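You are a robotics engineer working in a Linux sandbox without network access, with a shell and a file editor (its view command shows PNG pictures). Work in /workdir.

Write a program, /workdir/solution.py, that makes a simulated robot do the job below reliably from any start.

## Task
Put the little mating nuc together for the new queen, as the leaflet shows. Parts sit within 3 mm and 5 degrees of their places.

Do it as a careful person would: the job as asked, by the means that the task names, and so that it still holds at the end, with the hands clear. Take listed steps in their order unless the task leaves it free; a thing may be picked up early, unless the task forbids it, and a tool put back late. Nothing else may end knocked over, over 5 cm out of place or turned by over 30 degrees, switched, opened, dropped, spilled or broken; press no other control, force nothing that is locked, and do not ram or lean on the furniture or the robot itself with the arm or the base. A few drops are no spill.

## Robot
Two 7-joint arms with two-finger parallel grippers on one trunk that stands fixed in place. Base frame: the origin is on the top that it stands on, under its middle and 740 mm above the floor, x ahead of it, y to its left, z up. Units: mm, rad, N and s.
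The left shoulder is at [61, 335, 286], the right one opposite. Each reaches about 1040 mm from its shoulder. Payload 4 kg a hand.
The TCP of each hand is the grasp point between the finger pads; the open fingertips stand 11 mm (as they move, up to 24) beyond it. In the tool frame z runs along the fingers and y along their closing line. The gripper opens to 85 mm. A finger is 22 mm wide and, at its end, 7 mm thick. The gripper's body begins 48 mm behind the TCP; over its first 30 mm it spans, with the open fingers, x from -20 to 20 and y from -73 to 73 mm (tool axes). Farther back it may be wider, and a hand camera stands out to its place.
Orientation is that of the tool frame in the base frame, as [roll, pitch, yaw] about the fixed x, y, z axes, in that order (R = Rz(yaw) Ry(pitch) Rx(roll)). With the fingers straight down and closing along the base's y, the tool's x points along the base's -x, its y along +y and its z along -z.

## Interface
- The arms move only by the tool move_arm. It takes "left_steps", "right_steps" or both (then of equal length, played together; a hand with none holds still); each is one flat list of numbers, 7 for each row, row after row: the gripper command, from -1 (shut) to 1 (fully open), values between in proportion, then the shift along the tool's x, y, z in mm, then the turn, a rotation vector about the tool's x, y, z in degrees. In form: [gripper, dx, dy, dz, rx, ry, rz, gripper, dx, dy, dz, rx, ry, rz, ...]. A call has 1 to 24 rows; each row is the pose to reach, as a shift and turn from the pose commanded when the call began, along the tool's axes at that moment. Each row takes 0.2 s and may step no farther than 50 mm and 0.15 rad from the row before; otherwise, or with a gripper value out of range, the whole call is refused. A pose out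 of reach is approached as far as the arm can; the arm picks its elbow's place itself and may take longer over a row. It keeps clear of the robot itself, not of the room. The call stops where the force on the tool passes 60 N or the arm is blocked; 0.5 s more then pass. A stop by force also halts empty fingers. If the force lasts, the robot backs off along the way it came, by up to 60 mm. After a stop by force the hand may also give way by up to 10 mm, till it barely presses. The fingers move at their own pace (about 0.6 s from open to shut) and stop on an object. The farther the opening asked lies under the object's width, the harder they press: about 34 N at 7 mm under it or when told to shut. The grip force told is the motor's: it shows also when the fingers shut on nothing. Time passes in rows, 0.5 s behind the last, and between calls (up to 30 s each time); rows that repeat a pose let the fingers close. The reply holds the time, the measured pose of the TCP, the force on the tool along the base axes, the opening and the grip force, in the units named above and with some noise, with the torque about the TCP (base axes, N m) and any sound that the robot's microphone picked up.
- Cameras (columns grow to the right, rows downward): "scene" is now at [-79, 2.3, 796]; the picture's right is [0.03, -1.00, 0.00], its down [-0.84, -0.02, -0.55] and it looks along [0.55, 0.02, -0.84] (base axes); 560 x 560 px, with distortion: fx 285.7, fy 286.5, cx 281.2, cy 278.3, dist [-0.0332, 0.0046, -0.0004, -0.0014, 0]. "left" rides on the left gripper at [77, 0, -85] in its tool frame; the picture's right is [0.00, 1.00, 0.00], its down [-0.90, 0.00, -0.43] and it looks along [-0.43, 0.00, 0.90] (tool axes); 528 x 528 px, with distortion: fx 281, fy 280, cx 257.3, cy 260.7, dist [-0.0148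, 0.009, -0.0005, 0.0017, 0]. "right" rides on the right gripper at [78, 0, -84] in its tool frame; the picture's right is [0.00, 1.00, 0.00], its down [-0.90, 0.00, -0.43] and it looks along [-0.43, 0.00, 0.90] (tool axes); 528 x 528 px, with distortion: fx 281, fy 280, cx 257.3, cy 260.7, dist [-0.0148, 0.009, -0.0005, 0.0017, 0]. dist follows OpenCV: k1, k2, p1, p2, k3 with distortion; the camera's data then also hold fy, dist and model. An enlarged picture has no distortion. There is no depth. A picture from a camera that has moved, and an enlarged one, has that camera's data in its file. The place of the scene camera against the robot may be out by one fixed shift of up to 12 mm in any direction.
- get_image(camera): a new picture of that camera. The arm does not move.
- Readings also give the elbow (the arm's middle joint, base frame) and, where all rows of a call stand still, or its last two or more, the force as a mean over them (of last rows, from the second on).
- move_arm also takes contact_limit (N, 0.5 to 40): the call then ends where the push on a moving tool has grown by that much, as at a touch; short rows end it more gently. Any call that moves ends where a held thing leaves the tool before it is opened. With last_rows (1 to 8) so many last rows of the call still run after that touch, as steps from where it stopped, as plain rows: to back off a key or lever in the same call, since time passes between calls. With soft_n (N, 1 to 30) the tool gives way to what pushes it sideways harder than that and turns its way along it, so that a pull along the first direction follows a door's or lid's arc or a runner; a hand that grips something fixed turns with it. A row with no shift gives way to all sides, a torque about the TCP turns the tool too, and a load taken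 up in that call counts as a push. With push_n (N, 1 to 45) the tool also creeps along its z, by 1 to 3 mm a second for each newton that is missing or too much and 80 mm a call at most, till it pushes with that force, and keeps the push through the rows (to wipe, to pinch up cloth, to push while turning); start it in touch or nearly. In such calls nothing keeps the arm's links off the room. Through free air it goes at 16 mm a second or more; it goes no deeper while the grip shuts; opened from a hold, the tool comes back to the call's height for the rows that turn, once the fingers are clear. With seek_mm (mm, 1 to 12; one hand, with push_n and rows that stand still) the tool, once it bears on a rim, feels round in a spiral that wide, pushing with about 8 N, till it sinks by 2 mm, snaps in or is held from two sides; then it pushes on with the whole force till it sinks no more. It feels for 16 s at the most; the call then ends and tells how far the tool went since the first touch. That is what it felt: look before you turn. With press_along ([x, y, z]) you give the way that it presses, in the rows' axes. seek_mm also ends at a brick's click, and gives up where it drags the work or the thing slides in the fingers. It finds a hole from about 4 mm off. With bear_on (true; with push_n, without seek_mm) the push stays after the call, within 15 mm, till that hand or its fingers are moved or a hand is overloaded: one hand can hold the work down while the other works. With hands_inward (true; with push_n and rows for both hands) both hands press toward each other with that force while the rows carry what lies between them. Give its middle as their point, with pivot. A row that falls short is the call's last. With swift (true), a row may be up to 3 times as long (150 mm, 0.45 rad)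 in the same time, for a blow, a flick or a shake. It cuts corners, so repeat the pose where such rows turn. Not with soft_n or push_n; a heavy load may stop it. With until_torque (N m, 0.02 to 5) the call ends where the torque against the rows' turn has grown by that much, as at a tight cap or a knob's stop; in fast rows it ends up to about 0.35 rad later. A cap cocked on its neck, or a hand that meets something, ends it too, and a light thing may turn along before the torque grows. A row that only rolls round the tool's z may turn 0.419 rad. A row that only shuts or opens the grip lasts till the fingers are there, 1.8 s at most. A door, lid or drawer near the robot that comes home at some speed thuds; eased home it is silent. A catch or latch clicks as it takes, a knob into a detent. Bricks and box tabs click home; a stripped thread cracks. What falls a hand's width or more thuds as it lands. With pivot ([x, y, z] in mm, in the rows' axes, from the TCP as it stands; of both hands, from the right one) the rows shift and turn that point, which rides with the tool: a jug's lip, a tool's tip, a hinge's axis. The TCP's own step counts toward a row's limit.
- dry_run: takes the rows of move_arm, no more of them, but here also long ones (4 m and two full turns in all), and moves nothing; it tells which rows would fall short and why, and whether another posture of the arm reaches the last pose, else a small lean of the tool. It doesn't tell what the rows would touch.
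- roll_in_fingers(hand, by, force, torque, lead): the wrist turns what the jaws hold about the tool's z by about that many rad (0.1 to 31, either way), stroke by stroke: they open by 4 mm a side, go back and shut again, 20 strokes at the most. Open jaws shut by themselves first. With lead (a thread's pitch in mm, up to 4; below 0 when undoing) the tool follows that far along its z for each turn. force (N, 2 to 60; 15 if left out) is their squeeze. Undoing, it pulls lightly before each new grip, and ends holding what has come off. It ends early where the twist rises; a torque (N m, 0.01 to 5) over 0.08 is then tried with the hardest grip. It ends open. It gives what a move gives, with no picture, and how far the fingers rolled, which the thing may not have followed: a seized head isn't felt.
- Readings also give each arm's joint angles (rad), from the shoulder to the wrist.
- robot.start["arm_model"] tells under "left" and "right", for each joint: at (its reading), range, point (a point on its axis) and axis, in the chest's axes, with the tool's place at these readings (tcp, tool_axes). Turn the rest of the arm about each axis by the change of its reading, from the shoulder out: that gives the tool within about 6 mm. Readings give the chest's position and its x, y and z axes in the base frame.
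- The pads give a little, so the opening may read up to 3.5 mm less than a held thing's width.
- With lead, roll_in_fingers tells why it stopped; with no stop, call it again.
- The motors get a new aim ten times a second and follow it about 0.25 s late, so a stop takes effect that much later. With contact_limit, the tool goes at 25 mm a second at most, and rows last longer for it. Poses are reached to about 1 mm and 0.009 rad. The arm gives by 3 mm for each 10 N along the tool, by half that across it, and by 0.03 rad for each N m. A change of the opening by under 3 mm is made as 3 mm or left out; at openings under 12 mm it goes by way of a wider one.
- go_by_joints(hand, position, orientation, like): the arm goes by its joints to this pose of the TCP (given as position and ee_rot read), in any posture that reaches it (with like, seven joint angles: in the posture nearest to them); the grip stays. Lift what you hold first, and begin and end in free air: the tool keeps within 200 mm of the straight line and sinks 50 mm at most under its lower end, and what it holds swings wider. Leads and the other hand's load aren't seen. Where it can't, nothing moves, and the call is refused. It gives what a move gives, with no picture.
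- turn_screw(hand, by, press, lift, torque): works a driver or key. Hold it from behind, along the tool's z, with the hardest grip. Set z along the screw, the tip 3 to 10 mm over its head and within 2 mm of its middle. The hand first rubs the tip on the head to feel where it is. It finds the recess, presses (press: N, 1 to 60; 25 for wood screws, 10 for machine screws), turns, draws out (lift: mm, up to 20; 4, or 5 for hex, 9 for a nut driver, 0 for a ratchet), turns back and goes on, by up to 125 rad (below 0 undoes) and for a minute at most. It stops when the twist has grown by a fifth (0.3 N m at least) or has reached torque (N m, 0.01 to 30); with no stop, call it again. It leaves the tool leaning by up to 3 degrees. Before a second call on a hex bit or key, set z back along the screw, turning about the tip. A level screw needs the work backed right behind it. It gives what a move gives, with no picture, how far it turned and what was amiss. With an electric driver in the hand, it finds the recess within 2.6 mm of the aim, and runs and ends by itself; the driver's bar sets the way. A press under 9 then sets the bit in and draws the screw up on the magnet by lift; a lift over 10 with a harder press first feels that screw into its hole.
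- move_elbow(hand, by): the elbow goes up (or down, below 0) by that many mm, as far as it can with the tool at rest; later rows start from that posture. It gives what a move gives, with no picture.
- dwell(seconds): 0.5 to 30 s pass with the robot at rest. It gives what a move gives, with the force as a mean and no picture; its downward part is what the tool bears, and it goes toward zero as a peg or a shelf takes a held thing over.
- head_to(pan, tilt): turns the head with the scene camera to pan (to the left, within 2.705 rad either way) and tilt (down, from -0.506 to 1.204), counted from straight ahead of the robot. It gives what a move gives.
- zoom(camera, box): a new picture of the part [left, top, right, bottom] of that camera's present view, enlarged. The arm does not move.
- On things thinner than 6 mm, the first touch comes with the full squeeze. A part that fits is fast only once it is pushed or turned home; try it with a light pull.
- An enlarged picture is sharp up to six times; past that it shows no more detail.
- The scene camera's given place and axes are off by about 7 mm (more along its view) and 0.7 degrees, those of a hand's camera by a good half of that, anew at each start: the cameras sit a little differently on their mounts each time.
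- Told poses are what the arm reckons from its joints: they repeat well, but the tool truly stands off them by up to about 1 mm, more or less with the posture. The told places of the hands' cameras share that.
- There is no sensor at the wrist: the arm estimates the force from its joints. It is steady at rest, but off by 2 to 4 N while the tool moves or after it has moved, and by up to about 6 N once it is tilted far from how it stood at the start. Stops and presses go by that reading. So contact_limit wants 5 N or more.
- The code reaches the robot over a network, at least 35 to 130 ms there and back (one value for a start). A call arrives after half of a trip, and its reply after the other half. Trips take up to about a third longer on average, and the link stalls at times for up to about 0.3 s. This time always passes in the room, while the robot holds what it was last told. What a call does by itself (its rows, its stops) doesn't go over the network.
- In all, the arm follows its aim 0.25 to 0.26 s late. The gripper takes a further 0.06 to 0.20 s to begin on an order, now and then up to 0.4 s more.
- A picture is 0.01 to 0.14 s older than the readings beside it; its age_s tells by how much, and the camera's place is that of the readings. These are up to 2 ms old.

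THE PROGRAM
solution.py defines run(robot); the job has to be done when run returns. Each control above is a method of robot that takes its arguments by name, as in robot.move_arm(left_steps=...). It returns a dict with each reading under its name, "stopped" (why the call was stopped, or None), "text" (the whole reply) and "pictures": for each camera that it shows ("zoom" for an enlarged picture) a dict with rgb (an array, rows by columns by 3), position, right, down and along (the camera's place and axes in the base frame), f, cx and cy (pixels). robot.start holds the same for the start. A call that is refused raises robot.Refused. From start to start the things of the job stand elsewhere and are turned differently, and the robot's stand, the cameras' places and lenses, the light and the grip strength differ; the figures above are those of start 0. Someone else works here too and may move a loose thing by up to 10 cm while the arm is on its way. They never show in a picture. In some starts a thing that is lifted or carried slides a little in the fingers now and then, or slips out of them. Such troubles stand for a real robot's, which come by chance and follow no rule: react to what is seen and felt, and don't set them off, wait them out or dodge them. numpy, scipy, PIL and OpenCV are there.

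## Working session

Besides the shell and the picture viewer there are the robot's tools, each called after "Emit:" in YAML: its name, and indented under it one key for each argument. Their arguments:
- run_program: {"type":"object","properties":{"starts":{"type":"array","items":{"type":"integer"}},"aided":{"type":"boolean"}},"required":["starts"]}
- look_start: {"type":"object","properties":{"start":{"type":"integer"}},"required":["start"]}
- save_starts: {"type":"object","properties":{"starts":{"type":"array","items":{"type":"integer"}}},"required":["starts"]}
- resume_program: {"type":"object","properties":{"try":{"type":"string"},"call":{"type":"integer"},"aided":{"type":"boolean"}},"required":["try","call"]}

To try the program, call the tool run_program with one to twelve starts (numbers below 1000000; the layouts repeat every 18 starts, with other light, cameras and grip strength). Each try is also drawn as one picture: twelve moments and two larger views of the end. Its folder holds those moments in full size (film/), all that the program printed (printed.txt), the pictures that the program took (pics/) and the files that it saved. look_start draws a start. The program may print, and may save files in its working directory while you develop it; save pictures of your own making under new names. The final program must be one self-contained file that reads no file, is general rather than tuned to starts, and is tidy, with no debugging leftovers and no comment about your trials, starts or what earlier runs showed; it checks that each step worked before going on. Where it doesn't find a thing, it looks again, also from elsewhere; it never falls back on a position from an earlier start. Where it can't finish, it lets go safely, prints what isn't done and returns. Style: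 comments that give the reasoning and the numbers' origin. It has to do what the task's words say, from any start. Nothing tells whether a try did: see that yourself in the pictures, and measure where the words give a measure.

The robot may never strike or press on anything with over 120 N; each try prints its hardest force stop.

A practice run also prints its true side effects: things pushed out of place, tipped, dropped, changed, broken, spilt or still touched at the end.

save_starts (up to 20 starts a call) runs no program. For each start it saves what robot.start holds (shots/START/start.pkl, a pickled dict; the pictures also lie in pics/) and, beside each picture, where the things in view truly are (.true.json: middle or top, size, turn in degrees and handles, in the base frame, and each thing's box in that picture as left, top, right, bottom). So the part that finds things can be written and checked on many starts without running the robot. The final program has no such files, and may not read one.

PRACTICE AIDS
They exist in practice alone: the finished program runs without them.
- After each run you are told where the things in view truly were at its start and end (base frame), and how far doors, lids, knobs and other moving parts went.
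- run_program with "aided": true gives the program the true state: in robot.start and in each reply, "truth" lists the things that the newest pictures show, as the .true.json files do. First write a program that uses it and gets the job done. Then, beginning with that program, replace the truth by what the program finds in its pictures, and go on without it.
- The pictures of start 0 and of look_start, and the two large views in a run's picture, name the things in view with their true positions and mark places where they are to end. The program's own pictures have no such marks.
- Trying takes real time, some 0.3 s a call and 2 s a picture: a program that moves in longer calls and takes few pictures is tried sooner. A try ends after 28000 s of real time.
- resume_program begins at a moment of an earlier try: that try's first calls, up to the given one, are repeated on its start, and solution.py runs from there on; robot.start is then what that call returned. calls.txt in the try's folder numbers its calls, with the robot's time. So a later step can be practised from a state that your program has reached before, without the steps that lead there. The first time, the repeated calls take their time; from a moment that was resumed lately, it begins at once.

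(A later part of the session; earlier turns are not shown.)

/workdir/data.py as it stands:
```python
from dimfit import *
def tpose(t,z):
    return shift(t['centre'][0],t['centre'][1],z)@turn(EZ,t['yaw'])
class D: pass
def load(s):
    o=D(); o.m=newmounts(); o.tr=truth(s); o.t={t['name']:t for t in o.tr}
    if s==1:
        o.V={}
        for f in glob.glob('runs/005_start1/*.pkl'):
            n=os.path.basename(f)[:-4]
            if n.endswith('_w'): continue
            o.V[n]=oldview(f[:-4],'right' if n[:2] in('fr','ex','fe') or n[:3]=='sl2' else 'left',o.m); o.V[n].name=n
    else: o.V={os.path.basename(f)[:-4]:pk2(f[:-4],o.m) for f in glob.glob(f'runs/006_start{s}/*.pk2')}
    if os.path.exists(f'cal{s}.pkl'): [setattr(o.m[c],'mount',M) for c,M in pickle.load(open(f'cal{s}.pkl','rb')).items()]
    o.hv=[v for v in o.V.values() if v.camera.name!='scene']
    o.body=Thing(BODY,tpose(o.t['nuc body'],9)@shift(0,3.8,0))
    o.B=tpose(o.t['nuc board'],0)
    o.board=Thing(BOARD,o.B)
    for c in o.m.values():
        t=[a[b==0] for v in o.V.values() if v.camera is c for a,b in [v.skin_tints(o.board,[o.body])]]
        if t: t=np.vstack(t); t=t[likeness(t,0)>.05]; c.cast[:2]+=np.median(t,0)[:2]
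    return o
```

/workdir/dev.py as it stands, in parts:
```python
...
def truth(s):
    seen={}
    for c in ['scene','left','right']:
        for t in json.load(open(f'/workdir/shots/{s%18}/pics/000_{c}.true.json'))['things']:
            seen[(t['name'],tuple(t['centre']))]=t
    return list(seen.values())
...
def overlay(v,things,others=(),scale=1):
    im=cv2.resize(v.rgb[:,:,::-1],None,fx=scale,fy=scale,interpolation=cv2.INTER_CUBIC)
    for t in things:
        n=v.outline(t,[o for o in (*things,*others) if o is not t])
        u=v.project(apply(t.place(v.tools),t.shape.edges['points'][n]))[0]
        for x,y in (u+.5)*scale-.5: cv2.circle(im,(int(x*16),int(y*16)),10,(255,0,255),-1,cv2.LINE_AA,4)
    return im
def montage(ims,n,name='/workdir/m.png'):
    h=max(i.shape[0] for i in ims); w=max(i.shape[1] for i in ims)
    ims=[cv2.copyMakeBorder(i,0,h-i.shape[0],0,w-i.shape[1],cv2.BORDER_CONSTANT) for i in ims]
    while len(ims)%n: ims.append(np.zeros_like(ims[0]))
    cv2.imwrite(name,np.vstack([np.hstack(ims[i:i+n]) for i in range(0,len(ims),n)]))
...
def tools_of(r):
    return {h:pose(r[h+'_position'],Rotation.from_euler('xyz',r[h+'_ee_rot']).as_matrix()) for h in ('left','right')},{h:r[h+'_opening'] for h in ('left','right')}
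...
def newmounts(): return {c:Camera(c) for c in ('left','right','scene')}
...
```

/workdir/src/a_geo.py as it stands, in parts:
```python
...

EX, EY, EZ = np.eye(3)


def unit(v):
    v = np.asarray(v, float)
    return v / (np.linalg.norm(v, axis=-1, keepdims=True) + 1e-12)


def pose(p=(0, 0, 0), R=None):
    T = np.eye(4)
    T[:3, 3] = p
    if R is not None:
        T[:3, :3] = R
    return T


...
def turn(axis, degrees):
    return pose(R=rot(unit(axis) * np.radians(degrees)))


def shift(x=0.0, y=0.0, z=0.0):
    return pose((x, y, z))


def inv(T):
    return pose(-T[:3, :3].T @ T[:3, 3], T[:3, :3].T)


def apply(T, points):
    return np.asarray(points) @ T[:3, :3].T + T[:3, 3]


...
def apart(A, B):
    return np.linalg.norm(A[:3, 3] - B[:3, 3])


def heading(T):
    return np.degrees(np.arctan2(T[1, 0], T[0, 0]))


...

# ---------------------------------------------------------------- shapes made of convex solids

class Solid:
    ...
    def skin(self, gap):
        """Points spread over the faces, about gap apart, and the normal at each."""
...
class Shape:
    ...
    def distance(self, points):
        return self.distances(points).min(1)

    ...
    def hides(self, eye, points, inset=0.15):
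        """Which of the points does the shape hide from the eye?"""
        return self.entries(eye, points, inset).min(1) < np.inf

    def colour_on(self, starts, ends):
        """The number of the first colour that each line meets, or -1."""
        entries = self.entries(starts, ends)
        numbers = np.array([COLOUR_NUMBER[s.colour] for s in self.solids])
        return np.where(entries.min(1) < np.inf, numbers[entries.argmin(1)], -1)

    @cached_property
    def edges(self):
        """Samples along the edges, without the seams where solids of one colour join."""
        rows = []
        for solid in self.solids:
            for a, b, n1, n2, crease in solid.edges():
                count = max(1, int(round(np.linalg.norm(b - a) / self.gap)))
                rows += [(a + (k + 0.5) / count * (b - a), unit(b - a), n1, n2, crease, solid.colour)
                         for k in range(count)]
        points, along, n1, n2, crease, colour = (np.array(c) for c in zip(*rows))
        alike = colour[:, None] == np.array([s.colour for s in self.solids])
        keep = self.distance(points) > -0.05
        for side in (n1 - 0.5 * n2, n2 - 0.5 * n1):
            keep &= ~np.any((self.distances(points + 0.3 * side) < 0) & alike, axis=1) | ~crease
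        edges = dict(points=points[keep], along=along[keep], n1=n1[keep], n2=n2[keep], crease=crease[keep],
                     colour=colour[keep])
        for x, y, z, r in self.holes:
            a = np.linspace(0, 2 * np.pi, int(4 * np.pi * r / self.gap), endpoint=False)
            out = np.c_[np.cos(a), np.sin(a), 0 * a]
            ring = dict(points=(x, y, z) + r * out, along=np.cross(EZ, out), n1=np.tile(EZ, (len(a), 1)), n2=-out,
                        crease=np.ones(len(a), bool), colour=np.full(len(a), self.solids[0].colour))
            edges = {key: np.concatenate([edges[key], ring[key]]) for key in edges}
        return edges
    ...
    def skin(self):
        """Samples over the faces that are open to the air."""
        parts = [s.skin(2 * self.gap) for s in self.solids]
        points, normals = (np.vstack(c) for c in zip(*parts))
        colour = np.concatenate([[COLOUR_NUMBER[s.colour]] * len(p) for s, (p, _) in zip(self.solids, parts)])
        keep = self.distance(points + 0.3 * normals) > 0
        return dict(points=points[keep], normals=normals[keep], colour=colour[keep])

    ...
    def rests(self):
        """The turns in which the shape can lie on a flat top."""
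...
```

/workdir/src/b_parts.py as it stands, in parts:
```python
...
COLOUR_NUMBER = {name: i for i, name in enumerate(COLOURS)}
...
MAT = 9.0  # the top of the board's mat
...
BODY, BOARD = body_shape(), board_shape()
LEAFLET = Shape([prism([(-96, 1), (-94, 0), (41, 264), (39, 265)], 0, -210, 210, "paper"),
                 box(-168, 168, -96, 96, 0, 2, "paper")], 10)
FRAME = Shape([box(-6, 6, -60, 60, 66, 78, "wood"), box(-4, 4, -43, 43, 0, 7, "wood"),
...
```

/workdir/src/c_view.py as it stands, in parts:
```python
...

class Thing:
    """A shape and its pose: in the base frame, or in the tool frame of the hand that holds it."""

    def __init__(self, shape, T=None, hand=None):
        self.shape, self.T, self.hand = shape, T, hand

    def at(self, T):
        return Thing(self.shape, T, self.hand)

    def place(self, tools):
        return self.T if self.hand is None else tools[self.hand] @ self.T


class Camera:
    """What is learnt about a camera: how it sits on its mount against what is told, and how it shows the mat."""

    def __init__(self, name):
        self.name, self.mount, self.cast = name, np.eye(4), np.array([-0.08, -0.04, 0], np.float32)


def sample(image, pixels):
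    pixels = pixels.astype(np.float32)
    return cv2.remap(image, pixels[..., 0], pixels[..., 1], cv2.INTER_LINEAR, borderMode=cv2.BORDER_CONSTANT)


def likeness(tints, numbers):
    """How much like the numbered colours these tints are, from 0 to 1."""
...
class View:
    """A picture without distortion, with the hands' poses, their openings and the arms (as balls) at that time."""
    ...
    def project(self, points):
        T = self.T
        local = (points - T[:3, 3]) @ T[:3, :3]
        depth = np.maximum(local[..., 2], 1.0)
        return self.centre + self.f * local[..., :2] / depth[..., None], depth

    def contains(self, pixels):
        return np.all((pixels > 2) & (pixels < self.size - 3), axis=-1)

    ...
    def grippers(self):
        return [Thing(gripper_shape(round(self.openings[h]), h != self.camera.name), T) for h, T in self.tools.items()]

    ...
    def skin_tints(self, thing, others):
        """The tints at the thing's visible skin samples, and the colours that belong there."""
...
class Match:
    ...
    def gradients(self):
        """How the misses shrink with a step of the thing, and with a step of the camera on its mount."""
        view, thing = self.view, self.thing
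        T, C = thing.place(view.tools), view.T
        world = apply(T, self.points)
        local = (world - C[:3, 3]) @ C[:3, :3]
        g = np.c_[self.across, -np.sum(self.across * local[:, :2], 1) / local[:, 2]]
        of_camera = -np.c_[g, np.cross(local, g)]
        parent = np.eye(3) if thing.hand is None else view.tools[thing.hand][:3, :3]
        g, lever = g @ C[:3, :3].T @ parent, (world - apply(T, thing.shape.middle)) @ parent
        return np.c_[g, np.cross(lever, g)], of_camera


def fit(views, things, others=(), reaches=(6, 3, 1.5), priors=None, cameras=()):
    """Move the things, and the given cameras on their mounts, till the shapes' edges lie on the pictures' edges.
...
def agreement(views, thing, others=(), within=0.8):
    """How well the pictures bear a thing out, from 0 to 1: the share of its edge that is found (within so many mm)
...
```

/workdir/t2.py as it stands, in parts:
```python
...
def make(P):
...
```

```bash
cd /workdir && python - <<'E'
s=open('src/a_geo.py').read()
s=s.replace('''EX, EY, EZ = np.eye(3)
''','''EX, EY, EZ = np.eye(3)
RANDOM = np.random.default_rng(1)
''')
s=s.replace('''# ---------------------------------------------------------------- shapes made of convex solids
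''','''def even_directions(count):
    z, a = 1 - (2 * np.arange(count) + 1) / count, np.arange(count) * np.pi * (3 - np.sqrt(5))
    return np.c_[np.sqrt(1 - z * z) * np.cos(a), np.sqrt(1 - z * z) * np.sin(a), z]


DIRECTIONS = even_directions(150)


# ---------------------------------------------------------------- shapes made of convex solids
''')
s=s.replace('''    @cached_property
    def probes(self):''','''    @cached_property
    def spots(self):
        """A few skin samples, and how much of the shape's picture each stands for when seen from each direction."""
        pick = RANDOM.permutation(len(self.skin["points"]))[:int(100 + self.radius / 2)]
        points, normals, colour = (self.skin[key][pick] for key in ("points", "normals", "colour"))
        shares = np.array([np.maximum(normals @ d, 0) * ~self.hides(points + 1000 * d, points) for d in DIRECTIONS])
        return points, colour, (shares / shares.sum(1).max()).astype(np.float32)

    @cached_property
    def hull(self):
        corners = self.corners[ConvexHull(self.corners).vertices]
        return corners[np.unique(np.argmax(DIRECTIONS[::4] @ (corners - self.middle).T, 1))]

    @cached_property
    def probes(self):''')
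open('src/a_geo.py','w').write(s)
E
cat > src/d_find.py <<'E'
# ---------------------------------------------------------------- searching pictures for a shape

def painted(view, things):
    """What these things and the robot put into every second pixel of a picture: distances and colour numbers."""
    rays = view.rays(np.stack(np.meshgrid(*(np.arange(0, n, 2) for n in view.size)), -1)).astype(np.float32)
    depth, colour = np.full(rays.shape[:2], np.inf, np.float32), np.full(rays.shape[:2], -1)
    for thing in [t for t in things if not t.shape.clear] + view.grippers():
        T = thing.place(view.tools)
        eye = apply(inv(T), view.T[:3, 3])
        for solid in thing.shape.solids:
            pixels = view.project(apply(T, solid.corners))[0] / 2
            (x0, y0), (x1, y1) = np.clip([pixels.min(0), pixels.max(0) + 2], 0, 9999).astype(int)
            rate = rays[y0:y1, x0:x1] @ (T[:3, :3] @ solid.normals.T).astype(np.float32) + 1e-9
            cross = (solid.offsets - solid.normals @ eye).astype(np.float32) / rate
            enter = np.where(rate < 0, cross, 0).max(-1)
            hit = (enter < np.where(rate > 0, cross, np.inf).min(-1)) & (enter < depth[y0:y1, x0:x1])
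            depth[y0:y1, x0:x1][hit] = enter[hit]
            colour[y0:y1, x0:x1][hit] = COLOUR_NUMBER.get(solid.colour, -1)
    for *centre, radius in () if view.balls is None else view.balls:
        way = centre - view.T[:3, 3]
        depth[rays @ way > np.sqrt(max(way @ way - radius ** 2, 0))] = 0
    return rays, depth, colour


class Clues:
    """How much each pixel of a picture speaks for or against a shape's colours, given the things already known."""

    def __init__(self, view, shape, known):
        self.view, self.shape = view, shape
        self.rays, self.depth, colour = painted(view, known)
        tints = view.tints()[::2, ::2]
        explained = np.where(colour == COLOUR_NUMBER["paper"], 1, likeness(tints, colour) * (colour >= 0))
        explained = cv2.dilate(explained.astype(np.float32), np.ones((2, 2))) if view.camera.sure else 0
        self.colours, self.layer = np.unique(shape.spots[1], return_inverse=True)
        like = np.stack([likeness(tints, c) for c in self.colours])
        self.gain, self.loss = like * (1 - 0.9 * explained) * (self.depth > 100), 0.5 * (1 - like)
        self.any_gain = self.gain.max(0)

    def cells(self, pixels):
        x, y = np.moveaxis(np.clip(pixels / 2 + 0.5, 0, np.array(self.depth.shape[::-1]) - 1).astype(int), -1, 0)
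        return y, x

    def scores(self, R, p):
        """For many poses at once: the share of the shape's picture with the right colour, less that with a wrong one.
        Where the colour goes on beyond the outline, it belongs to something larger and counts less."""
        view, (points, _, shares) = self.view, self.shape.spots
        eye = view.T[:3, 3]
        way = np.einsum("nij,ni->nj", R, eye - p) - self.shape.middle
        world = points @ R.transpose(0, 2, 1) + p[:, None]
        pixels = view.project(world)[0]
        y, x = self.cells(pixels)
        open_ = view.contains(pixels) & (np.linalg.norm(world - eye, axis=2) < self.depth[y, x] + 8)
        weight = shares[np.argmax(way @ DIRECTIONS.T, 1)] * open_
        rim = view.project(self.shape.hull @ R.transpose(0, 2, 1) + p[:, None])[0]
        rim = rim[np.arange(len(p))[:, None], np.argmax(rim @ COMPASS.T, 1)]
        around = np.concatenate([rim, (rim + np.roll(rim, 1, 1)) / 2], 1)
        around += unit(around - around.mean(1, keepdims=True)) * (2 + 6 * view.f / np.linalg.norm(way, axis=1))[:, None, None]
        beyond = self.any_gain[self.cells(around)].mean(1)
        return (np.sum(weight * self.gain[self.layer, y, x], 1) * (1 - beyond)
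                - np.sum(weight * self.loss[self.layer, y, x], 1))

    def guesses(self, R, heights):
        """Places for the shape in these turns and at these heights that put a spot of it on a pixel of its colour."""
        points, _, shares = self.shape.spots
        spot = RANDOM.choice(len(points), len(R), p=shares.sum(0, float) / shares.sum(dtype=float))
        rays = np.zeros((len(R), 3))
        for layer, gain in enumerate(self.gain):
            chance = (cv2.blur(gain, (2, 2)) ** 3 * (self.rays[..., 2] < -0.25)).ravel().astype(float) + 1e-12
            some = self.layer[spot] == layer
            rays[some] = self.rays.reshape(-1, 3)[RANDOM.choice(len(chance), some.sum(), p=chance / chance.sum())]
        lever, eye = np.einsum("nij,nj->ni", R, points[spot]), self.view.T[:3, 3]
        return eye + rays * ((heights + lever[:, 2] - eye[2]) / np.minimum(rays[:, 2], -0.1))[:, None] - lever


COMPASS = np.array([(np.cos(a), np.sin(a)) for a in np.arange(8) * np.pi / 4])


def search(shape, views, known, stands_on=None, near=None, wanted=6):
    """The likeliest rough poses of a shape: upright on a top of a given height, or else in any turn.

    Guesses from the pixels of its colours climb in random steps; a guess that lies flat on the mat stays flat.
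    """
    clues = [Clues(view, shape, known) for view in views]

    def lowest(R):
        return (shape.hull @ R.transpose(0, 2, 1))[..., 2].min(1)

    def score(R, p):
        middle = p + R @ shape.middle
        fair = (p[:, 2] + lowest(R) > -3) & (np.abs(middle[:, :2] - (450, 0)) < (550, 800)).all(1)  # within reach
        if near is not None:
            fair &= np.linalg.norm(middle - near, axis=1) < 130 + shape.radius
        return np.where(fair, sum(c.scores(R, p) for c in clues), -9)

    def distinct(R, p, scores, count, mm, degrees):
        middles, taken, free = p + R @ shape.middle, [], np.ones(len(p), bool)
        while len(taken) < count and free.any():
            i = np.flatnonzero(free)[scores[free].argmax()]
            taken.append(i)
            free &= ((np.linalg.norm(middles - middles[i], axis=1) > mm)
                     | (np.sum(R * R[i], (1, 2)) < 1 + 2 * np.cos(np.radians(degrees))))
        return np.array(taken)

    count = 6000
    kind = RANDOM.integers(0, 3 if stands_on is None else 1, count)  # upright, lying, or anyhow
    R = np.where((kind == 1)[:, None, None], shape.rests[RANDOM.integers(0, len(shape.rests), count)], np.eye(3))
    R = Rotation.from_euler("z", RANDOM.uniform(0, 2 * np.pi, (count, 1))).as_matrix() @ R
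    flat = kind < 2
    R[~flat] = Rotation.random(np.sum(~flat), RANDOM).as_matrix()
    flat &= (RANDOM.random(count) < 0.7) | (stands_on is not None)
    heights = (MAT if stands_on is None else stands_on) + ~flat * 110 * RANDOM.random(count) ** 3 - lowest(R)
    p = np.vstack([c.guesses(R[k], heights[k]) for c, k in zip(clues, np.array_split(np.arange(count), len(clues)))])
    scores = score(R, p)
    for keep, size in zip((150, 120, 90, 70, 50, 40, 30, 24, 18, 14, 12, 12), np.geomspace(0.3, 0.02, 12)):
        best = distinct(R, p, scores, keep, 0.4 * shape.radius, 35)
        parents = np.repeat(best, 1200 // keep)
        R, p, flat = R[parents], p[parents], flat[parents]
        steps = RANDOM.normal(0, size, (len(p), 6)) * RANDOM.uniform(0.2, 1.3, (len(p), 2)).repeat(3, 1)
        steps[flat, 2:5], steps[::1200 // keep] = 0, 0
        middles = p + R @ shape.middle + steps[:, :3] * 0.7 * shape.radius
        R = Rotation.from_rotvec(1.5 * steps[:, 3:]).as_matrix() @ R
        p = middles - R @ shape.middle
        scores = score(R, p)
    return [pose(p[i], R[i]) for i in distinct(R, p, scores, wanted, 0.4 * shape.radius, 35)]


def gap_between(thing, others):
    """The narrowest gap from a resting thing to the others and the table; below 0 where it would reach into one."""
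    points = apply(thing.T, thing.shape.probes)
    gaps = [points[:, 2].min()]
    for other in others:
        if other.hand is None and other is not thing:
            gaps.append(other.shape.distance(apply(inv(other.T), points)).min())
            gaps.append(thing.shape.distance(apply(inv(thing.T) @ other.T, other.shape.probes)).min())
    return min(gaps)


def best_of(thing, poses, views, others, reaches=(8, 4, 2, 1.2), within=0.8):
    """Fit the thing from each of these poses; the results as (score, pose), the best first."""
    results = []
    for T in poses:
        trial = thing.at(T)
        fit(views, [trial], others, reaches)
        score = agreement(views, trial, others, within)
        if thing.hand is None:  # a resting thing neither floats nor sinks into another
            score /= 1 + (gap_between(trial, others) / (5 * within)) ** 4
        results.append((score, trial.T))
    return sorted(results, key=lambda result: -result[0])


E
sed -i 's/self.name, self.mount, self.cast = name, np.eye(4), np.array(\[-0.08, -0.04, 0\], np.float32)/self.name, self.mount, self.cast = name, np.eye(4), np.array([-0.08, -0.04, 0], np.float32)\n        self.sure = True/' src/c_view.py
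cat > t11.py <<'E'
from data import *
def sv(s,m):
    d=pickle.load(open(f'shots/{s}/start.pkl','rb')); return [View(d['pictures'][c],m[c],*tools_of(d)) for c in ('scene','left','right')]
def err(T,t,off=(0,0,0)):
    return '%5.1f %5.1f'%(np.linalg.norm(apply(T,np.array(off))[:2]-t['centre'][:2]),(heading(T)-t['yaw']+180)%360-180)
ims=[]
for s in range(18):
    m=newmounts(); V=sv(s,m); tr={t['name']:t for t in truth(s)}
    t0=time.time(); P=search(BOARD,V,[],stands_on=0,wanted=3); t1=time.time()
    print(s,'%.1fs'%(t1-t0),[err(T,tr['nuc board']) for T in P],end=' ')
    board=Thing(BOARD,P[0])
    P=search(LEAFLET,V,[board],stands_on=0,wanted=1); print('leaf',[err(T,tr['nuc leaflet']) for T in P],end=' '); leaf=Thing(LEAFLET,P[0])
    P=search(BODY,V,[board,leaf],stands_on=9,wanted=2); print('body',[err(T,tr['nuc body'],(0,-3.8,0)) for T in P])
    if s<6: ims.append(overlay(V[0],[board,leaf,Thing(BODY,P[0])]))
montage(ims,3)
E
python t11.py
```

```text
0 3.7s ['205.5 153.2', '993.4 -71.3', '991.4 100.2'] leaf [' 18.1  -0.2'] body ['  2.1 -179.3', '507.0 136.8']
1 3.8s [' 38.7  -3.6', '140.3 171.1', '227.2 168.4'] leaf [' 61.7 179.7'] body ['  1.7  -1.8', '  8.4 -178.8']
2 3.2s ['997.0 100.7', '1001.0 -82.9', '1000.7  65.4'] leaf [' 40.0  -8.2'] body ['466.6 -127.5', '474.4 -55.8']
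3 3.5s ['184.0 159.0', '736.3  14.9', '920.7 -153.5'] leaf ['115.1  31.1'] body ['  3.9   3.9', ' 24.3 162.3']
4 3.6s ['947.0 160.9', '1009.8 103.2', '912.1 -44.2'] leaf ['120.9 -111.9'] body [' 51.3 -159.3', '328.1  72.2']
5 4.1s ['435.2 151.0', '274.3 -21.9', '959.5 168.9'] leaf [' 14.8   1.6'] body ['  3.3 -178.2', '517.3 -136.0']
6 3.4s ['139.1  -2.4', '548.9 152.6', '1009.3  90.0'] leaf ['  7.2  -2.7'] body [' 10.3 -178.7', '  3.6   0.9']
7 3.5s ['977.6 -54.8', '972.0 127.9', '967.5 -18.6'] leaf [' 19.2   2.7'] body ['148.7 174.4', '192.8 179.6']
8 3.2s ['452.2 160.7', '960.1 167.6', '959.2 -12.6'] leaf ['203.8 -86.6'] body ['  8.1 179.1', ' 42.7   2.8']
9 3.8s ['993.4 -118.2', '1011.0  46.4', '1054.3 -153.3'] leaf [' 70.7 172.9'] body ['  8.1   9.8', ' 17.7 -169.8']
10 3.2s ['250.7 160.5', '942.8 165.4', '452.7 157.0'] leaf ['  3.3  -1.2'] body ['  9.1 -179.2', ' 22.8 133.8']
11 3.2s ['155.1  -1.4', '492.5 150.7', '114.7 168.7'] leaf [' 83.3 -32.0'] body ['  5.4   2.7', '  7.2 -176.2']
12 3.2s ['1067.2  61.3', '1066.3 -123.1', '1060.7  25.2'] leaf ['410.5 -135.6'] body ['  4.3   0.3', ' 13.8 174.7']
13 3.4s ['1016.3 103.7', '1015.6 -66.1', '953.6 166.3'] leaf [' 34.6  -8.7'] body [' 22.8  45.3', ' 17.4 134.8']
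14 3.3s [' 13.2  -5.1', '984.4 -115.0', '944.9  74.7'] leaf ['  4.5  -0.2'] body ['  5.5 -178.9', '  2.0   0.1']
15 3.7s ['441.2 159.9', '220.1 -135.3', '262.5  18.5'] leaf [' 51.4 -10.3'] body [' 34.9 -88.3', ' 19.8 -22.9']
16 3.6s ['983.5  43.2', '957.2 -135.9', '1054.3 -100.0'] leaf [' 11.5  -2.8'] body ['  7.6  -5.1', '  9.3 177.9']
17 3.9s ['976.6  54.5', '977.1 -121.0', '976.1 131.8'] leaf [' 11.8  -0.8'] body ['133.2   4.1', '492.5 147.1']
```

```bash
cd /workdir && cat > t12.py <<'E'
from data import *
def sv(s,m):
    d=pickle.load(open(f'shots/{s}/start.pkl','rb')); return [View(d['pictures'][c],m[c],*tools_of(d)) for c in ('scene','left','right')]
ims=[]
for s in range(18):
    m=newmounts(); V=sv(s,m); tr={t['name']:t for t in truth(s)}
    board=Thing(BOARD,tpose(tr['nuc board'],0)); body=Thing(BODY,tpose(tr['nuc body'],9))
    out=[]
    for v in V:
        t,c=v.skin_tints(board,[body]); t=t[c==0]; t=t[t[:,2]<5.0]
        out.append(str(np.median(t,0)) if len(t)>8 else '-')
    print(s,*out)
    if s in (0,2,4,7):
        v=V[0]; ims+= [v.rgb[100:460,80:480,::-1], np.repeat((likeness(v.tints(),0)*255).astype(np.uint8)[100:460,80:480,None],3,2)]
montage(ims,4)
E
python t12.py
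```

```text
0 [ 0.06 -0.07  4.61] [ 0.02 -0.05  4.7 ] [ 0.03 -0.1   4.67]
1 [0.01 0.   4.79] [ 0.02 -0.    4.68] [0.01 0.   4.59]
2 [ 0.07 -0.02  4.71] [-0.06  0.05  4.77] [ 0.01 -0.01  4.61]
3 [0.   0.02 4.57] [-0.    0.01  4.44] [0.02 0.   4.65]
4 [-0.05  0.06  4.49] [-0.04  0.07  4.78] [-0.04  0.06  4.43]
5 [ 0.07 -0.07  4.61] [0.01 0.   4.67] [ 0.07 -0.06  4.54]
6 [0.02 0.01 4.74] [0.   0.03 4.83] [-0.    0.03  4.68]
7 [ 0.07 -0.04  4.62] [-0.06  0.04  4.77] [ 0.01 -0.01  4.62]
8 [0.   0.01 4.74] [0.01 0.   4.8 ] [ 0.01 -0.04  4.55]
9 [ 0.04 -0.01  4.66] [0.02 0.02 4.74] [ 0.07 -0.02  4.8 ]
10 [-0.01  0.01  4.4 ] [ 0.01 -0.    4.65] [-0.01 -0.01  4.6 ]
11 [-0.   -0.01  4.65] [-0.03  0.04  4.78] [-0.01  0.04  4.73]
12 [ 0.03 -0.02  4.53] [-0.01  0.01  4.69] [ 0.01 -0.    4.63]
13 [0.   0.02 4.67] [0.01 0.01 4.65] [0.   0.01 4.68]
14 [0.04 0.01 4.64] [0.04 0.01 4.73] [0.   0.02 4.54]
15 [0.   0.04 4.72] [-0.02  0.05  4.8 ] [-0.04  0.07  4.58]
16 [ 0.02 -0.    4.67] [-0.04  0.01  4.72] [-0.    0.01  4.79]
17 [ 0.05 -0.03  4.81] [-0.01  0.03  4.69] [ 0.01 -0.01  4.81]
```

View /workdir/m.png

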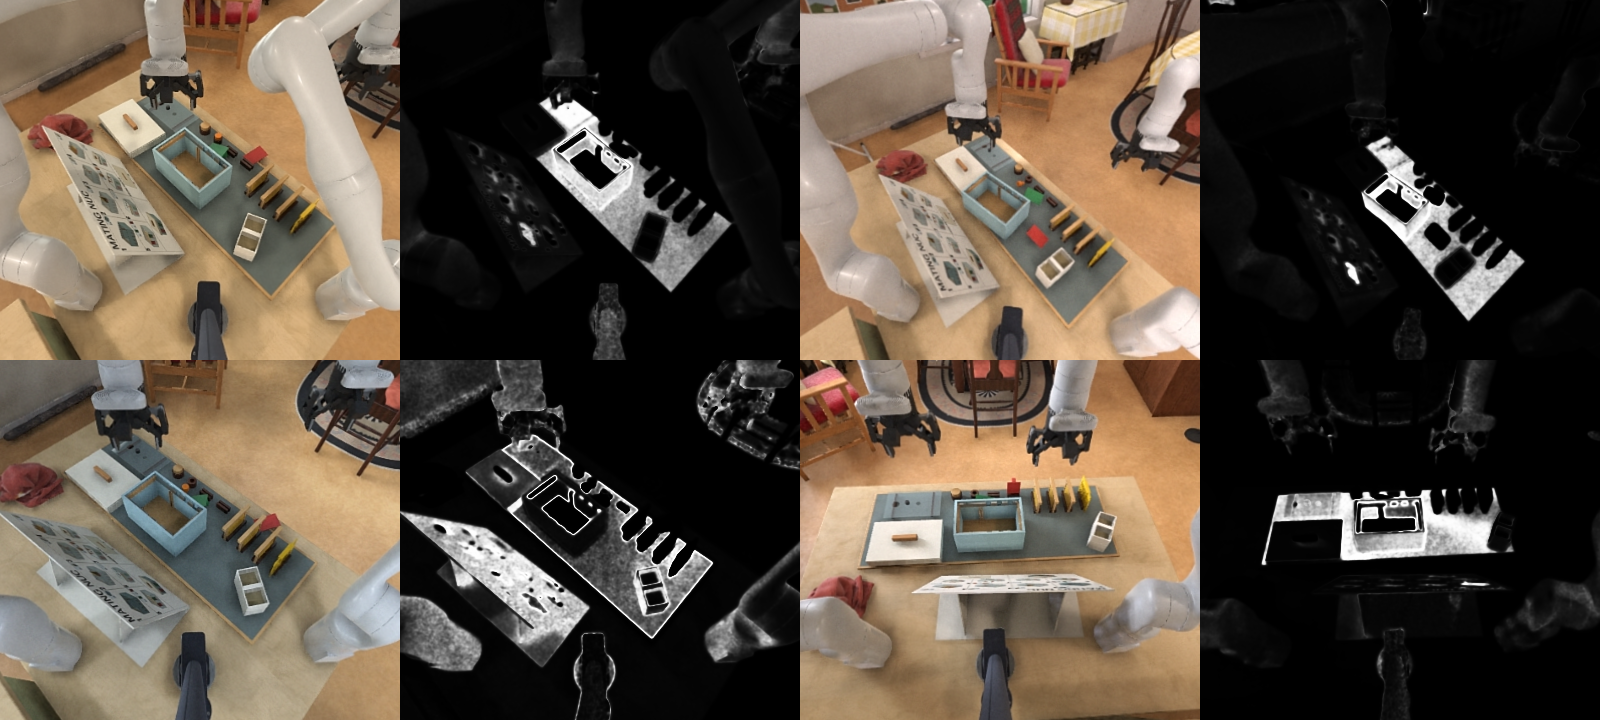

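```bash
cd /workdir && python - <<'E'
s=open('src/c_view.py').read()
s=s.replace("        self.sure = True\n","")
open('src/c_view.py','w').write(s)
s=open('src/d_find.py').read()
s=s.replace("np.ones((2, 2))) if view.camera.sure else 0","np.ones((2, 2)))")
s=s.replace("self.gain, self.loss = like * (1 - 0.9 * explained) * (self.depth > 100), 0.5 * (1 - like)",
"self.gain = like * (1 - 0.9 * explained) * (self.depth > 100)\n        self.loss = (1 - like) * (0.1 if shape is BOARD else 0.5)  # the parts cover half of the board")
s=s.replace("count = 6000","count = 4000").replace("1200 // keep","800 // keep").replace("(150, 120, 90, 70, 50, 40, 30, 24, 18, 14, 12, 12)","(100, 80, 60, 50, 40, 30, 24, 20, 16, 14, 12, 12)")
s=s.replace('''def gap_between(''','''def balance(view, things=()):
    """Learn a camera's colour cast from the mat: from where it is known to lie, else from the commonest dark grey."""
    rays, _, colour = painted(view, things)
    tints = view.tints()[::2, ::2]
    if things:
        tints = tints[colour == COLOUR_NUMBER["mat"]]
    else:
        ground = view.T[:2, 3] + rays[..., :2] * (view.T[2, 3] / np.maximum(-rays[..., 2:], 0.01))
        tints = tints[(np.abs(ground - (500, 0)) < (250, 400)).all(-1)]
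    tints = tints[(np.abs(tints - (0, 0, 4.5)) < (0.15, 0.15, 0.4)).all(1), :2]
    if len(tints) > 200:
        some = tints[::len(tints) // 200]
        close = np.linalg.norm(some[:, None] - some, axis=2) < 0.025
        view.camera.cast[:2] += some[close[close.sum(1).argmax()]].mean(0)


def gap_between(''')
open('src/d_find.py','w').write(s)
s=open('t11.py').read()
s=s.replace("t0=time.time(); P=search(BOARD,V,[],stands_on=0,wanted=3)","balance(V[0]); t0=time.time(); P=search(BOARD,V[:1],[],stands_on=0,wanted=3)")
s=s.replace("    board=Thing(BOARD,P[0])\n","    B=best_of(Thing(BOARD),[P[0],P[0]@turn(EZ,180)],V[:1],[],reaches=(25,12,6),within=4); board=Thing(BOARD,B[0][1]); print('->',['%.2f'%b[0] for b in B],err(board.T,tr['nuc board']),end=' '); [balance(v,[board]) for v in V]\n")
s=s.replace("[err(T,tr['nuc board']) for T in P]","err(P[0],tr['nuc board'])")
s=s.replace("if s<6: ims.append(overlay(V[0],[board,leaf,Thing(BODY,P[0])]))","if s in (0,1,4,7,8,12): ims.append(overlay(V[0],[board,Thing(LEAFLET,tpose(tr['nuc leaflet'],0)),Thing(BODY,P[0])],scale=1.5)[180:690,120:720])")
open('t11.py','w').write(s)
E
python t11.py
```

```text
0 0.9s  85.1  46.9 -> ['0.00', '0.00']  79.7 -132.1 leaf [' 21.8   0.4'] body [' 13.2   2.4', '  2.3 -178.8']
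1 0.8s  87.5  31.1 -> ['0.00', '0.00']  84.5 -151.3 leaf [' 35.2  -1.7'] body ['  9.1 -176.3', '  2.3   3.1']
2 0.8s 138.1 173.8 -> ['0.03', '0.00'] 135.1  -4.9 leaf ['115.8 -68.2'] body ['  3.0  -0.1', '  5.2 179.5']
3 0.7s 141.3 -31.4 -> ['0.02', '0.00'] 132.9 149.2 leaf [' 29.9   5.7'] body ['  2.4   3.2', ' 10.0 -176.6']
4 0.8s  83.7  -8.1 -> ['0.01', '0.00']  76.4  -8.1 leaf ['141.4 -91.7'] body [' 10.5 -177.7', '  6.3   1.5']
5 0.7s 107.1 170.2 -> ['0.05', '0.03'] 118.7  -4.4 leaf ['120.3 -80.0'] body ['  1.9   7.3', '  8.0 -174.9']
6 0.8s 141.3  -2.7 -> ['0.08', '0.03'] 144.4 -179.9 leaf ['  2.5  -4.7'] body ['  4.4   0.0', '  8.2 -177.7']
7 0.7s 103.5 174.2 -> ['0.00', '0.00']  94.2 177.2 leaf ['444.8 -124.0'] body ['  6.4 -179.9', '  0.5   0.2']
8 0.8s 230.9  34.5 -> ['0.01', '0.00'] 238.8  36.6 leaf ['113.4 178.4'] body [' 19.5  -4.7', ' 21.8 175.2']
9 0.8s  63.4 157.8 -> ['0.02', '0.01']  61.4 159.3 leaf [' 42.9 167.0'] body ['  4.4  -4.0', '  1.0 -179.6']
10 0.8s 171.8 180.0 -> ['0.09', '0.01'] 159.3   0.1 leaf ['  2.9   0.5'] body ['  2.1   2.0', '  7.7 -177.8']
11 0.7s  88.8 166.2 -> ['0.02', '0.02']  90.0 166.3 leaf [' 78.0 -99.2'] body ['  8.8 -10.4', '  8.7 175.9']
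12 0.8s 145.4 -166.9 -> ['0.01', '0.00'] 143.3 -166.0 leaf ['456.8 -142.4'] body ['  6.5 -172.7', '  0.5   7.4']
13 0.8s 123.7 172.3 -> ['0.03', '0.02'] 118.5  -7.8 leaf [' 10.2   0.1'] body ['  7.2   0.2', '  9.0 -173.4']
14 0.8s 184.8 -17.3 -> ['0.02', '0.02'] 181.8 162.9 leaf [' 21.7  -0.1'] body ['  5.5   0.2', '  1.9 -179.5']
15 0.7s 211.3  28.7 -> ['0.00', '0.00'] 208.0 -152.7 leaf ['  5.2  -1.8'] body [' 19.4   4.3', ' 27.7 177.2']
16 0.8s  63.1   8.6 -> ['0.00', '0.00']  64.7 -174.2 leaf [' 11.2  -1.2'] body [' 11.4 -179.9', '  0.8  -6.1']
17 0.8s 109.6  -3.4 -> ['0.06', '0.04'] 110.9   0.7 leaf ['  7.3  -2.0'] body ['  5.4   7.7', ' 19.1 -173.1']
```

View /workdir/m.png

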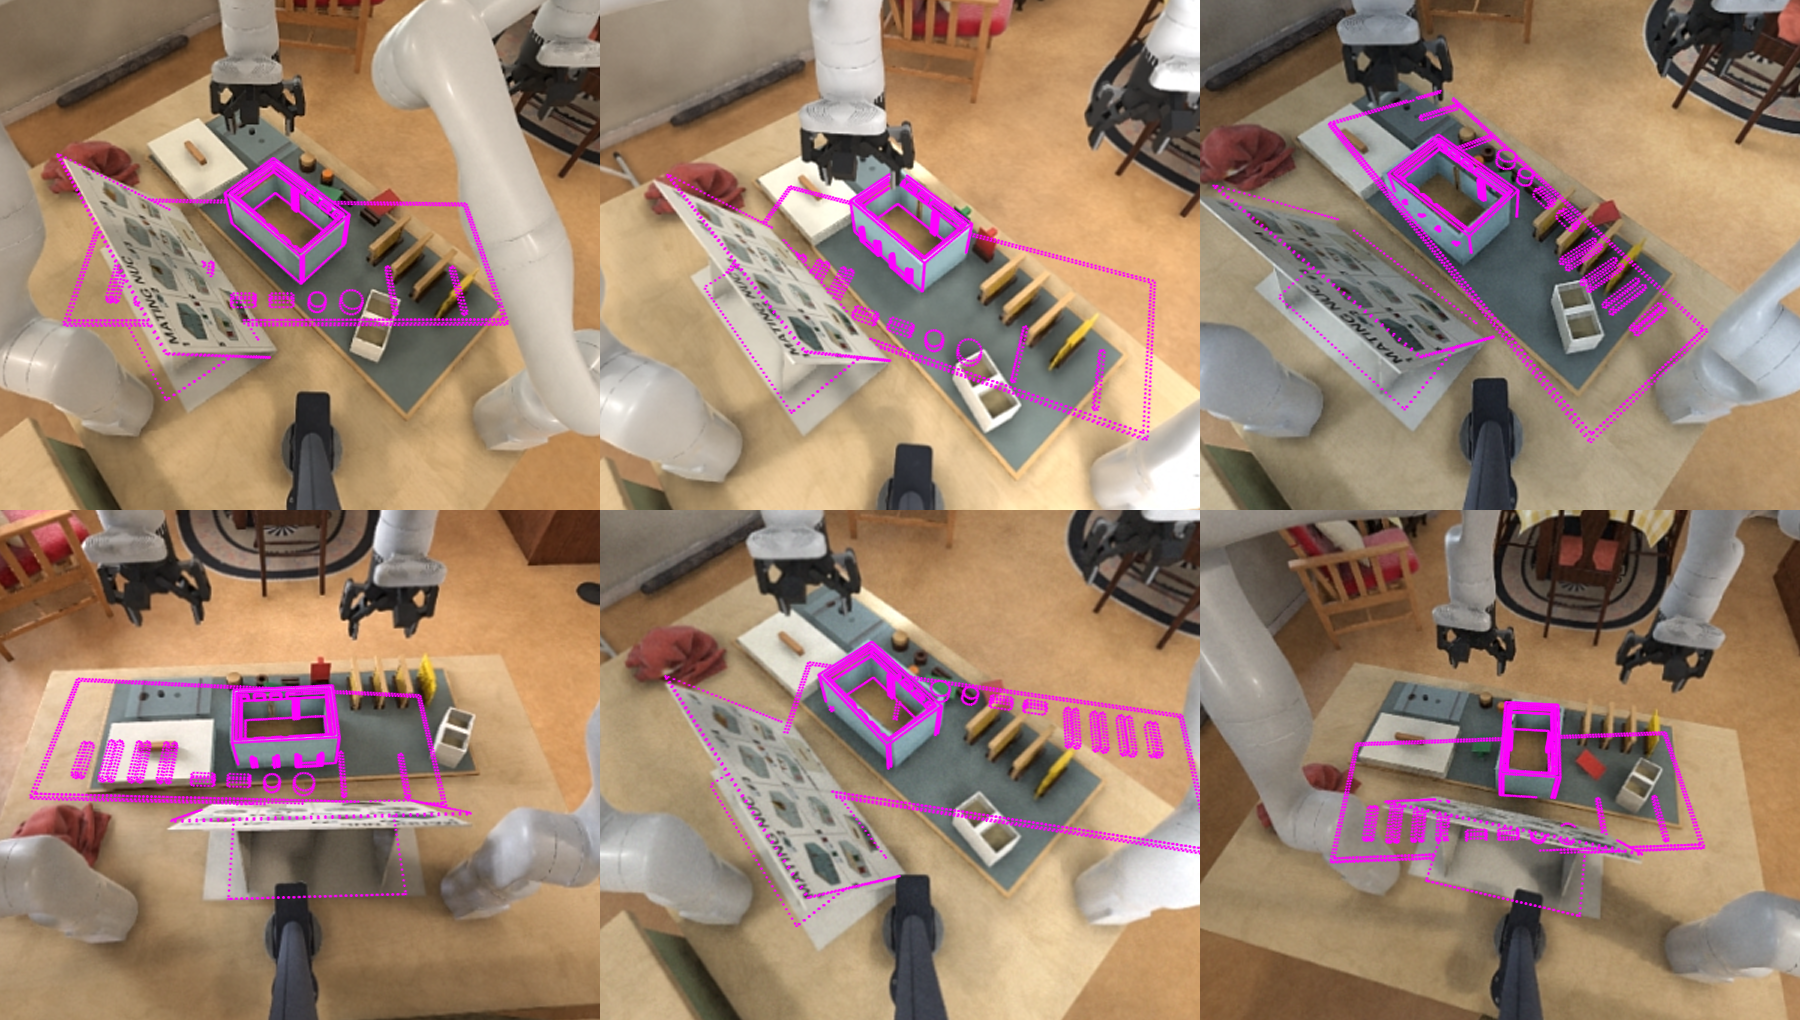

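```bash
cd /workdir && python - <<'E'
s=open('src/d_find.py').read()
s=s.replace("self.gain = like * (1 - 0.9 * explained) * (self.depth > 100)\n        self.loss = (1 - like) * (0.1 if shape is BOARD else 0.5)  # the parts cover half of the board","self.gain, self.loss = like * (1 - 0.9 * explained) * (self.depth > 100), 0.5 * (1 - like)")
s=s.replace('''def gap_between(''','''def search_board(view):
    """The two ways round in which the board's rectangle covers the most grey mat and the least bare wood."""
    best = -np.inf, None
    grid = np.stack([*np.meshgrid(np.arange(-800, 800, 5), np.arange(-600, 600, 5)), np.full((240, 320), MAT)], -1)
    middle = shift(450)
    tints = view.tints(view.project(apply(middle, grid))[0])
    evidence = (likeness(tints, COLOUR_NUMBER["mat"]) - (tints[..., 0] - tints[..., 1] > 0.35)).astype(np.float32)
    for degrees in range(180):
        T = turn(EZ, degrees)
        turned = sample(evidence, (apply(T, grid)[..., :2] - grid[0, 0, :2]) / 5)
        cover = cv2.blur(turned, (846 // 5, 306 // 5), borderType=cv2.BORDER_CONSTANT)
        if cover.max() > best[0]:
            best = cover.max(), middle @ T @ shift(*grid.reshape(-1, 3)[cover.argmax(), :2])
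    return [best[1], best[1] @ turn(EZ, 180)]


def gap_between(''')
a=s.index('def gap_between(')
s=s[:a]+'''def gap_between(thing, others):
    """The narrowest gap from a resting thing to the others and the table; below 0 where it would reach into one."""
    points = apply(thing.T, thing.shape.probes)
    gaps = [points[:, 2].min()]
    for other in others:
        if other is not thing and other.holder is not thing and not other.held:
            T = other.place()
            gaps.append(other.shape.distance(apply(inv(T), points)).min())
            gaps.append(thing.shape.distance(apply(inv(thing.T) @ T, other.shape.probes)).min())
    return min(gaps)


def best_of(thing, poses, views, others, reaches=(8, 4, 2, 1.2), within=0.8):
    """Fit the thing from each of these poses and leave it at the best; the results as (score, pose), best first."""
    results = []
    for thing.T in poses:
        fit(views, [thing], others, reaches)
        score = agreement(views, thing, others, within)
        if thing.holder is None:  # a resting thing neither floats nor sinks into another
            score /= 1 + (gap_between(thing, others) / (5 * within)) ** 4
        results.append((score, thing.T))
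    results.sort(key=lambda result: -result[0])
    thing.T = results[0][1]
    return results


'''
open('src/d_find.py','w').write(s)
s=open('src/c_view.py').read()
a=s.index('class Thing:'); b=s.index('class Camera:')
s=s[:a]+'''class Thing:
    """A shape and its pose: in the base frame, or in that of its holder, which is a hand's name or another thing."""

    def __init__(self, shape, T=None, holder=None):
        self.shape, self.T, self.holder = shape, T, holder

    @property
    def held(self):
        return isinstance(self.holder, str)

    def frame(self, tools=None):
        return tools[self.holder] if self.held else np.eye(4) if self.holder is None else self.holder.T

    def place(self, tools=None):
        return self.frame(tools) @ self.T


'''+s[b:]
s=s.replace("parent = np.eye(3) if thing.hand is None else view.tools[thing.hand][:3, :3]","parent = thing.frame(view.tools)[:3, :3]")
open('src/c_view.py','w').write(s)
s=open('src/b_parts.py').read()
s=s.replace('box(-168, 168, -96, 96, 0, 2, "paper")], 10)','box(-210, 210, -96, 96, 0, 2, "paper")], 10)')
open('src/b_parts.py','w').write(s)
E
cat > src/e_arm.py <<'E'
# ---------------------------------------------------------------- the arms

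class Trouble(Exception):
    """A step did not work out as planned."""


def rows_between(A, B, long_way=False, mm=45, degrees=8):
    """Poses from A to B in steps that one row may make. The fingers swing the short way and roll either way."""
    across = np.cross(A[:3, 2], B[:3, 2])
    swing = unit(across) * np.arctan2(np.linalg.norm(across), A[:3, 2] @ B[:3, 2])
    roll = np.radians(heading(inv(pose(R=rot(swing)) @ A) @ B))
    if long_way:
        roll -= np.copysign(2 * np.pi, roll)
    count = int(max(apart(A, B) / mm, np.degrees(np.hypot(roll, np.linalg.norm(swing))) / degrees)) + 1
    return [pose(A[:3, 3] + k * (B[:3, 3] - A[:3, 3]), rot(k * swing) @ A[:3, :3] @ rot(k * roll * EZ))
            for k in np.arange(1, count + 1) / count]


def raised(T, by):
    return shift(z=by) @ T


class Arm:
    """One arm: its joints' geometry, its last readings and the pose that it was last told to take."""

    def __init__(self, name, start):
        self.name, self.side = name, 1 if name == "left" else -1
        model, chest = start["arm_model"][name], pose(start["chest position"], np.transpose(start["chest axes"]))
        self.zero, self.range = np.array(model["at"]), np.array(model["range"])
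        self.points, self.axes = apply(chest, model["point"]), unit(model["axis"] @ chest[:3, :3].T)
        self.tool = chest @ pose(model["tcp"], Rotation.from_matrix(np.transpose(model["tool_axes"])).as_matrix())
        self.read(start)
        self.aim, self.asked, self.camera = self.T, 85, Camera(name)
        self.eye = inv(self.T) @ View(start["pictures"][name], self.camera).told

    def read(self, reply):
        position, turned, force, joints, self.opening = (
            reply[f"{self.name}_{key}"] for key in ("position", "ee_rot", "force", "joint angles", "opening"))
        self.T = pose(position, Rotation.from_euler("xyz", turned).as_matrix())
        self.force, self.q = np.array(force), np.array(joints)

    def chain(self, q):
        """The tool's pose at these joint angles, and a point and the axis of each joint."""
        R, p, points, axes = np.eye(3), np.zeros(3), [], []
        for point, axis, by in zip(self.points, self.axes, q - self.zero):
            points.append(R @ point + p)
            axes.append(R @ axis)
            R = R @ rot(axis * by)
            p = points[-1] - R @ point
        return pose(p, R) @ self.tool, np.array(points), np.array(axes)

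    def balls(self, q):
        """The links as a string of balls (x, y, z, radius), from the foot to the gripper."""
        points = self.chain(q)[1]
        stations = [points[0] * (1, 1, 0), points[1], points[3], points[5], points[6]]
        centres = np.vstack([np.linspace(a, b, n) for a, b, n in zip(stations, stations[1:], (5, 8, 6, 4))])
        return np.c_[centres, np.full(len(centres), 58)]

    def might_reach(self, T):
        """A quick test: the wrist lies 310 mm behind the TCP, and the elbow lets it be 245 to 730 mm off the shoulder."""
        return 290 < np.linalg.norm(apply(T, (0, 0, -310)) - self.points[1]) < 715

    def follow(self, q, rows):
        """The joints at each row, as the arm takes the least joint motion; None if one would come near its limit."""
        course = []
        low, high = np.minimum(self.range[:, 0] + 0.15, q), np.maximum(self.range[:, 1] - 0.15, q)
        low[3] = min(0.35, q[3])  # a stretched elbow makes the other joints race
        for row in rows:
            for _ in range(2):
                T, points, axes = self.chain(q)
                J = np.vstack([np.cross(axes, T[:3, 3] - points).T / 300, axes.T])
                miss = np.append((row[:3, 3] - T[:3, 3]) / 300, cv2.Rodrigues(row[:3, :3] @ T[:3, :3].T)[0])
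                step = J.T @ np.linalg.solve(J @ J.T + 1e-4 * np.eye(6), miss)
                q = q + step
                if np.abs(step).max() > 0.5:
                    return None
            if np.any(q < low - 0.02) or np.any(q > high + 0.02):
                return None
            course.append(q)
        return course


E
cat > t11.py <<'E'
from data import *
def sv(s,m):
    d=pickle.load(open(f'shots/{s}/start.pkl','rb')); A=[Arm(h,d) for h in ('left','right')]; B=np.vstack([a.balls(a.q) for a in A])
    return [View(d['pictures'][c],m[c],*tools_of(d),B if c=='scene' else None) for c in ('scene','left','right')]
def err(T,t,off=(0,0,0)):
    return '%5.1f %5.1f'%(np.linalg.norm(apply(T,np.array(off))[:2]-t['centre'][:2]),(heading(T)-t['yaw']+180)%360-180)
if __name__=='__main__':
  for s in range(18):
    m=newmounts(); V=sv(s,m); tr={t['name']:t for t in truth(s)}
    balance(V[0]); t0=time.time(); P=search_board(V[0]); t1=time.time()
    print(s,'%.1fs'%(t1-t0),err(P[0],tr['nuc board']),end=' ')
    board=Thing(BOARD); B=best_of(board,P,V[:1],[],reaches=(20,10,6),within=4); print('->',['%.2f'%b[0] for b in B],err(board.T,tr['nuc board']),end=' '); [balance(v,[board]) for v in V]
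    P=search(LEAFLET,V[:1],[board],stands_on=0,wanted=1); print('leaf',[err(T,tr['nuc leaflet']) for T in P],end=' '); leaf=Thing(LEAFLET,P[0])
    P=search(BODY,V[:1],[board,leaf],stands_on=9,wanted=1); print('body',[err(T,tr['nuc body'],(0,-3.8,0)) for T in P])
E
python t11.py
```

```text
0 0.5s  14.5  -1.0 -> ['0.10', '0.03']  11.1 179.8 leaf [' 10.9   2.1'] body [' 20.0   6.8']
1 0.5s   2.0  -1.0 -> ['0.12', '0.05']   8.0  -0.1 leaf ['  9.8   2.6'] body ['  7.8 170.6']
2 0.5s   7.2  -0.0 -> ['0.14', '0.08']   3.9   0.5 leaf [' 11.4   2.1'] body [' 15.1 169.9']
3 0.5s   3.8  -0.0 -> ['0.15', '0.12']   3.7   0.0 leaf ['  4.5  -3.3'] body ['  9.2  -4.9']
4 0.5s  18.2  -0.0 -> ['0.18', '0.11']  17.3   0.8 leaf [' 26.7   0.1'] body [' 26.6 177.0']
5 0.5s  17.5  -0.0 -> ['0.16', '0.10']  17.4   0.4 leaf [' 19.0   3.5'] body [' 16.9 176.1']
6 0.6s   4.7  -1.0 -> ['0.10', '0.10']   7.6   0.1 leaf ['946.9 -86.5'] body ['  2.5  -3.1']
7 0.5s   9.7  -1.0 -> ['0.11', '0.09']   2.8   0.3 leaf [' 57.6  -5.1'] body [' 13.2 -172.5']
8 0.4s  21.6  -0.0 -> ['0.15', '0.09']  20.2  -0.0 leaf ['968.3 -108.6'] body [' 23.0 176.1']
9 0.4s  15.0  -0.0 -> ['0.18', '0.12']  13.4   0.3 leaf ['  7.6  -5.3'] body [' 13.8  -0.9']
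10 0.4s  10.9  -0.0 -> ['0.14', '0.12']   8.6   0.5 leaf ['  7.4  -0.1'] body [' 17.5 172.6']
11 0.5s   8.9  -0.0 -> ['0.11', '0.08']  11.4   0.2 leaf ['  7.3   4.2'] body [' 10.5   7.0']
12 0.7s   6.1  -1.0 -> ['0.13', '0.10']   7.5   0.3 leaf [' 10.5  17.5'] body [' 16.9 -12.8']
13 0.5s  18.4  -0.0 -> ['0.13', '0.09']  17.6   0.7 leaf [' 18.7   3.6'] body [' 16.5 122.0']
14 0.5s  10.0  -1.0 -> ['0.16', '0.11']  14.3  -0.0 leaf [' 21.7   5.3'] body [' 12.0   0.8']
15 0.4s  12.4  -1.0 -> ['0.15', '0.11']  15.9  -0.7 leaf ['816.2 -87.6'] body [' 18.7 -177.8']
16 0.4s   8.3  -1.0 -> ['0.17', '0.12']   7.6  -0.3 leaf [' 22.9  -4.7'] body ['  5.7  -4.0']
17 0.5s  11.2  -0.0 -> ['0.14', '0.09']   7.1   0.3 leaf [' 10.7  -9.8'] body ['  9.6   6.5']
```

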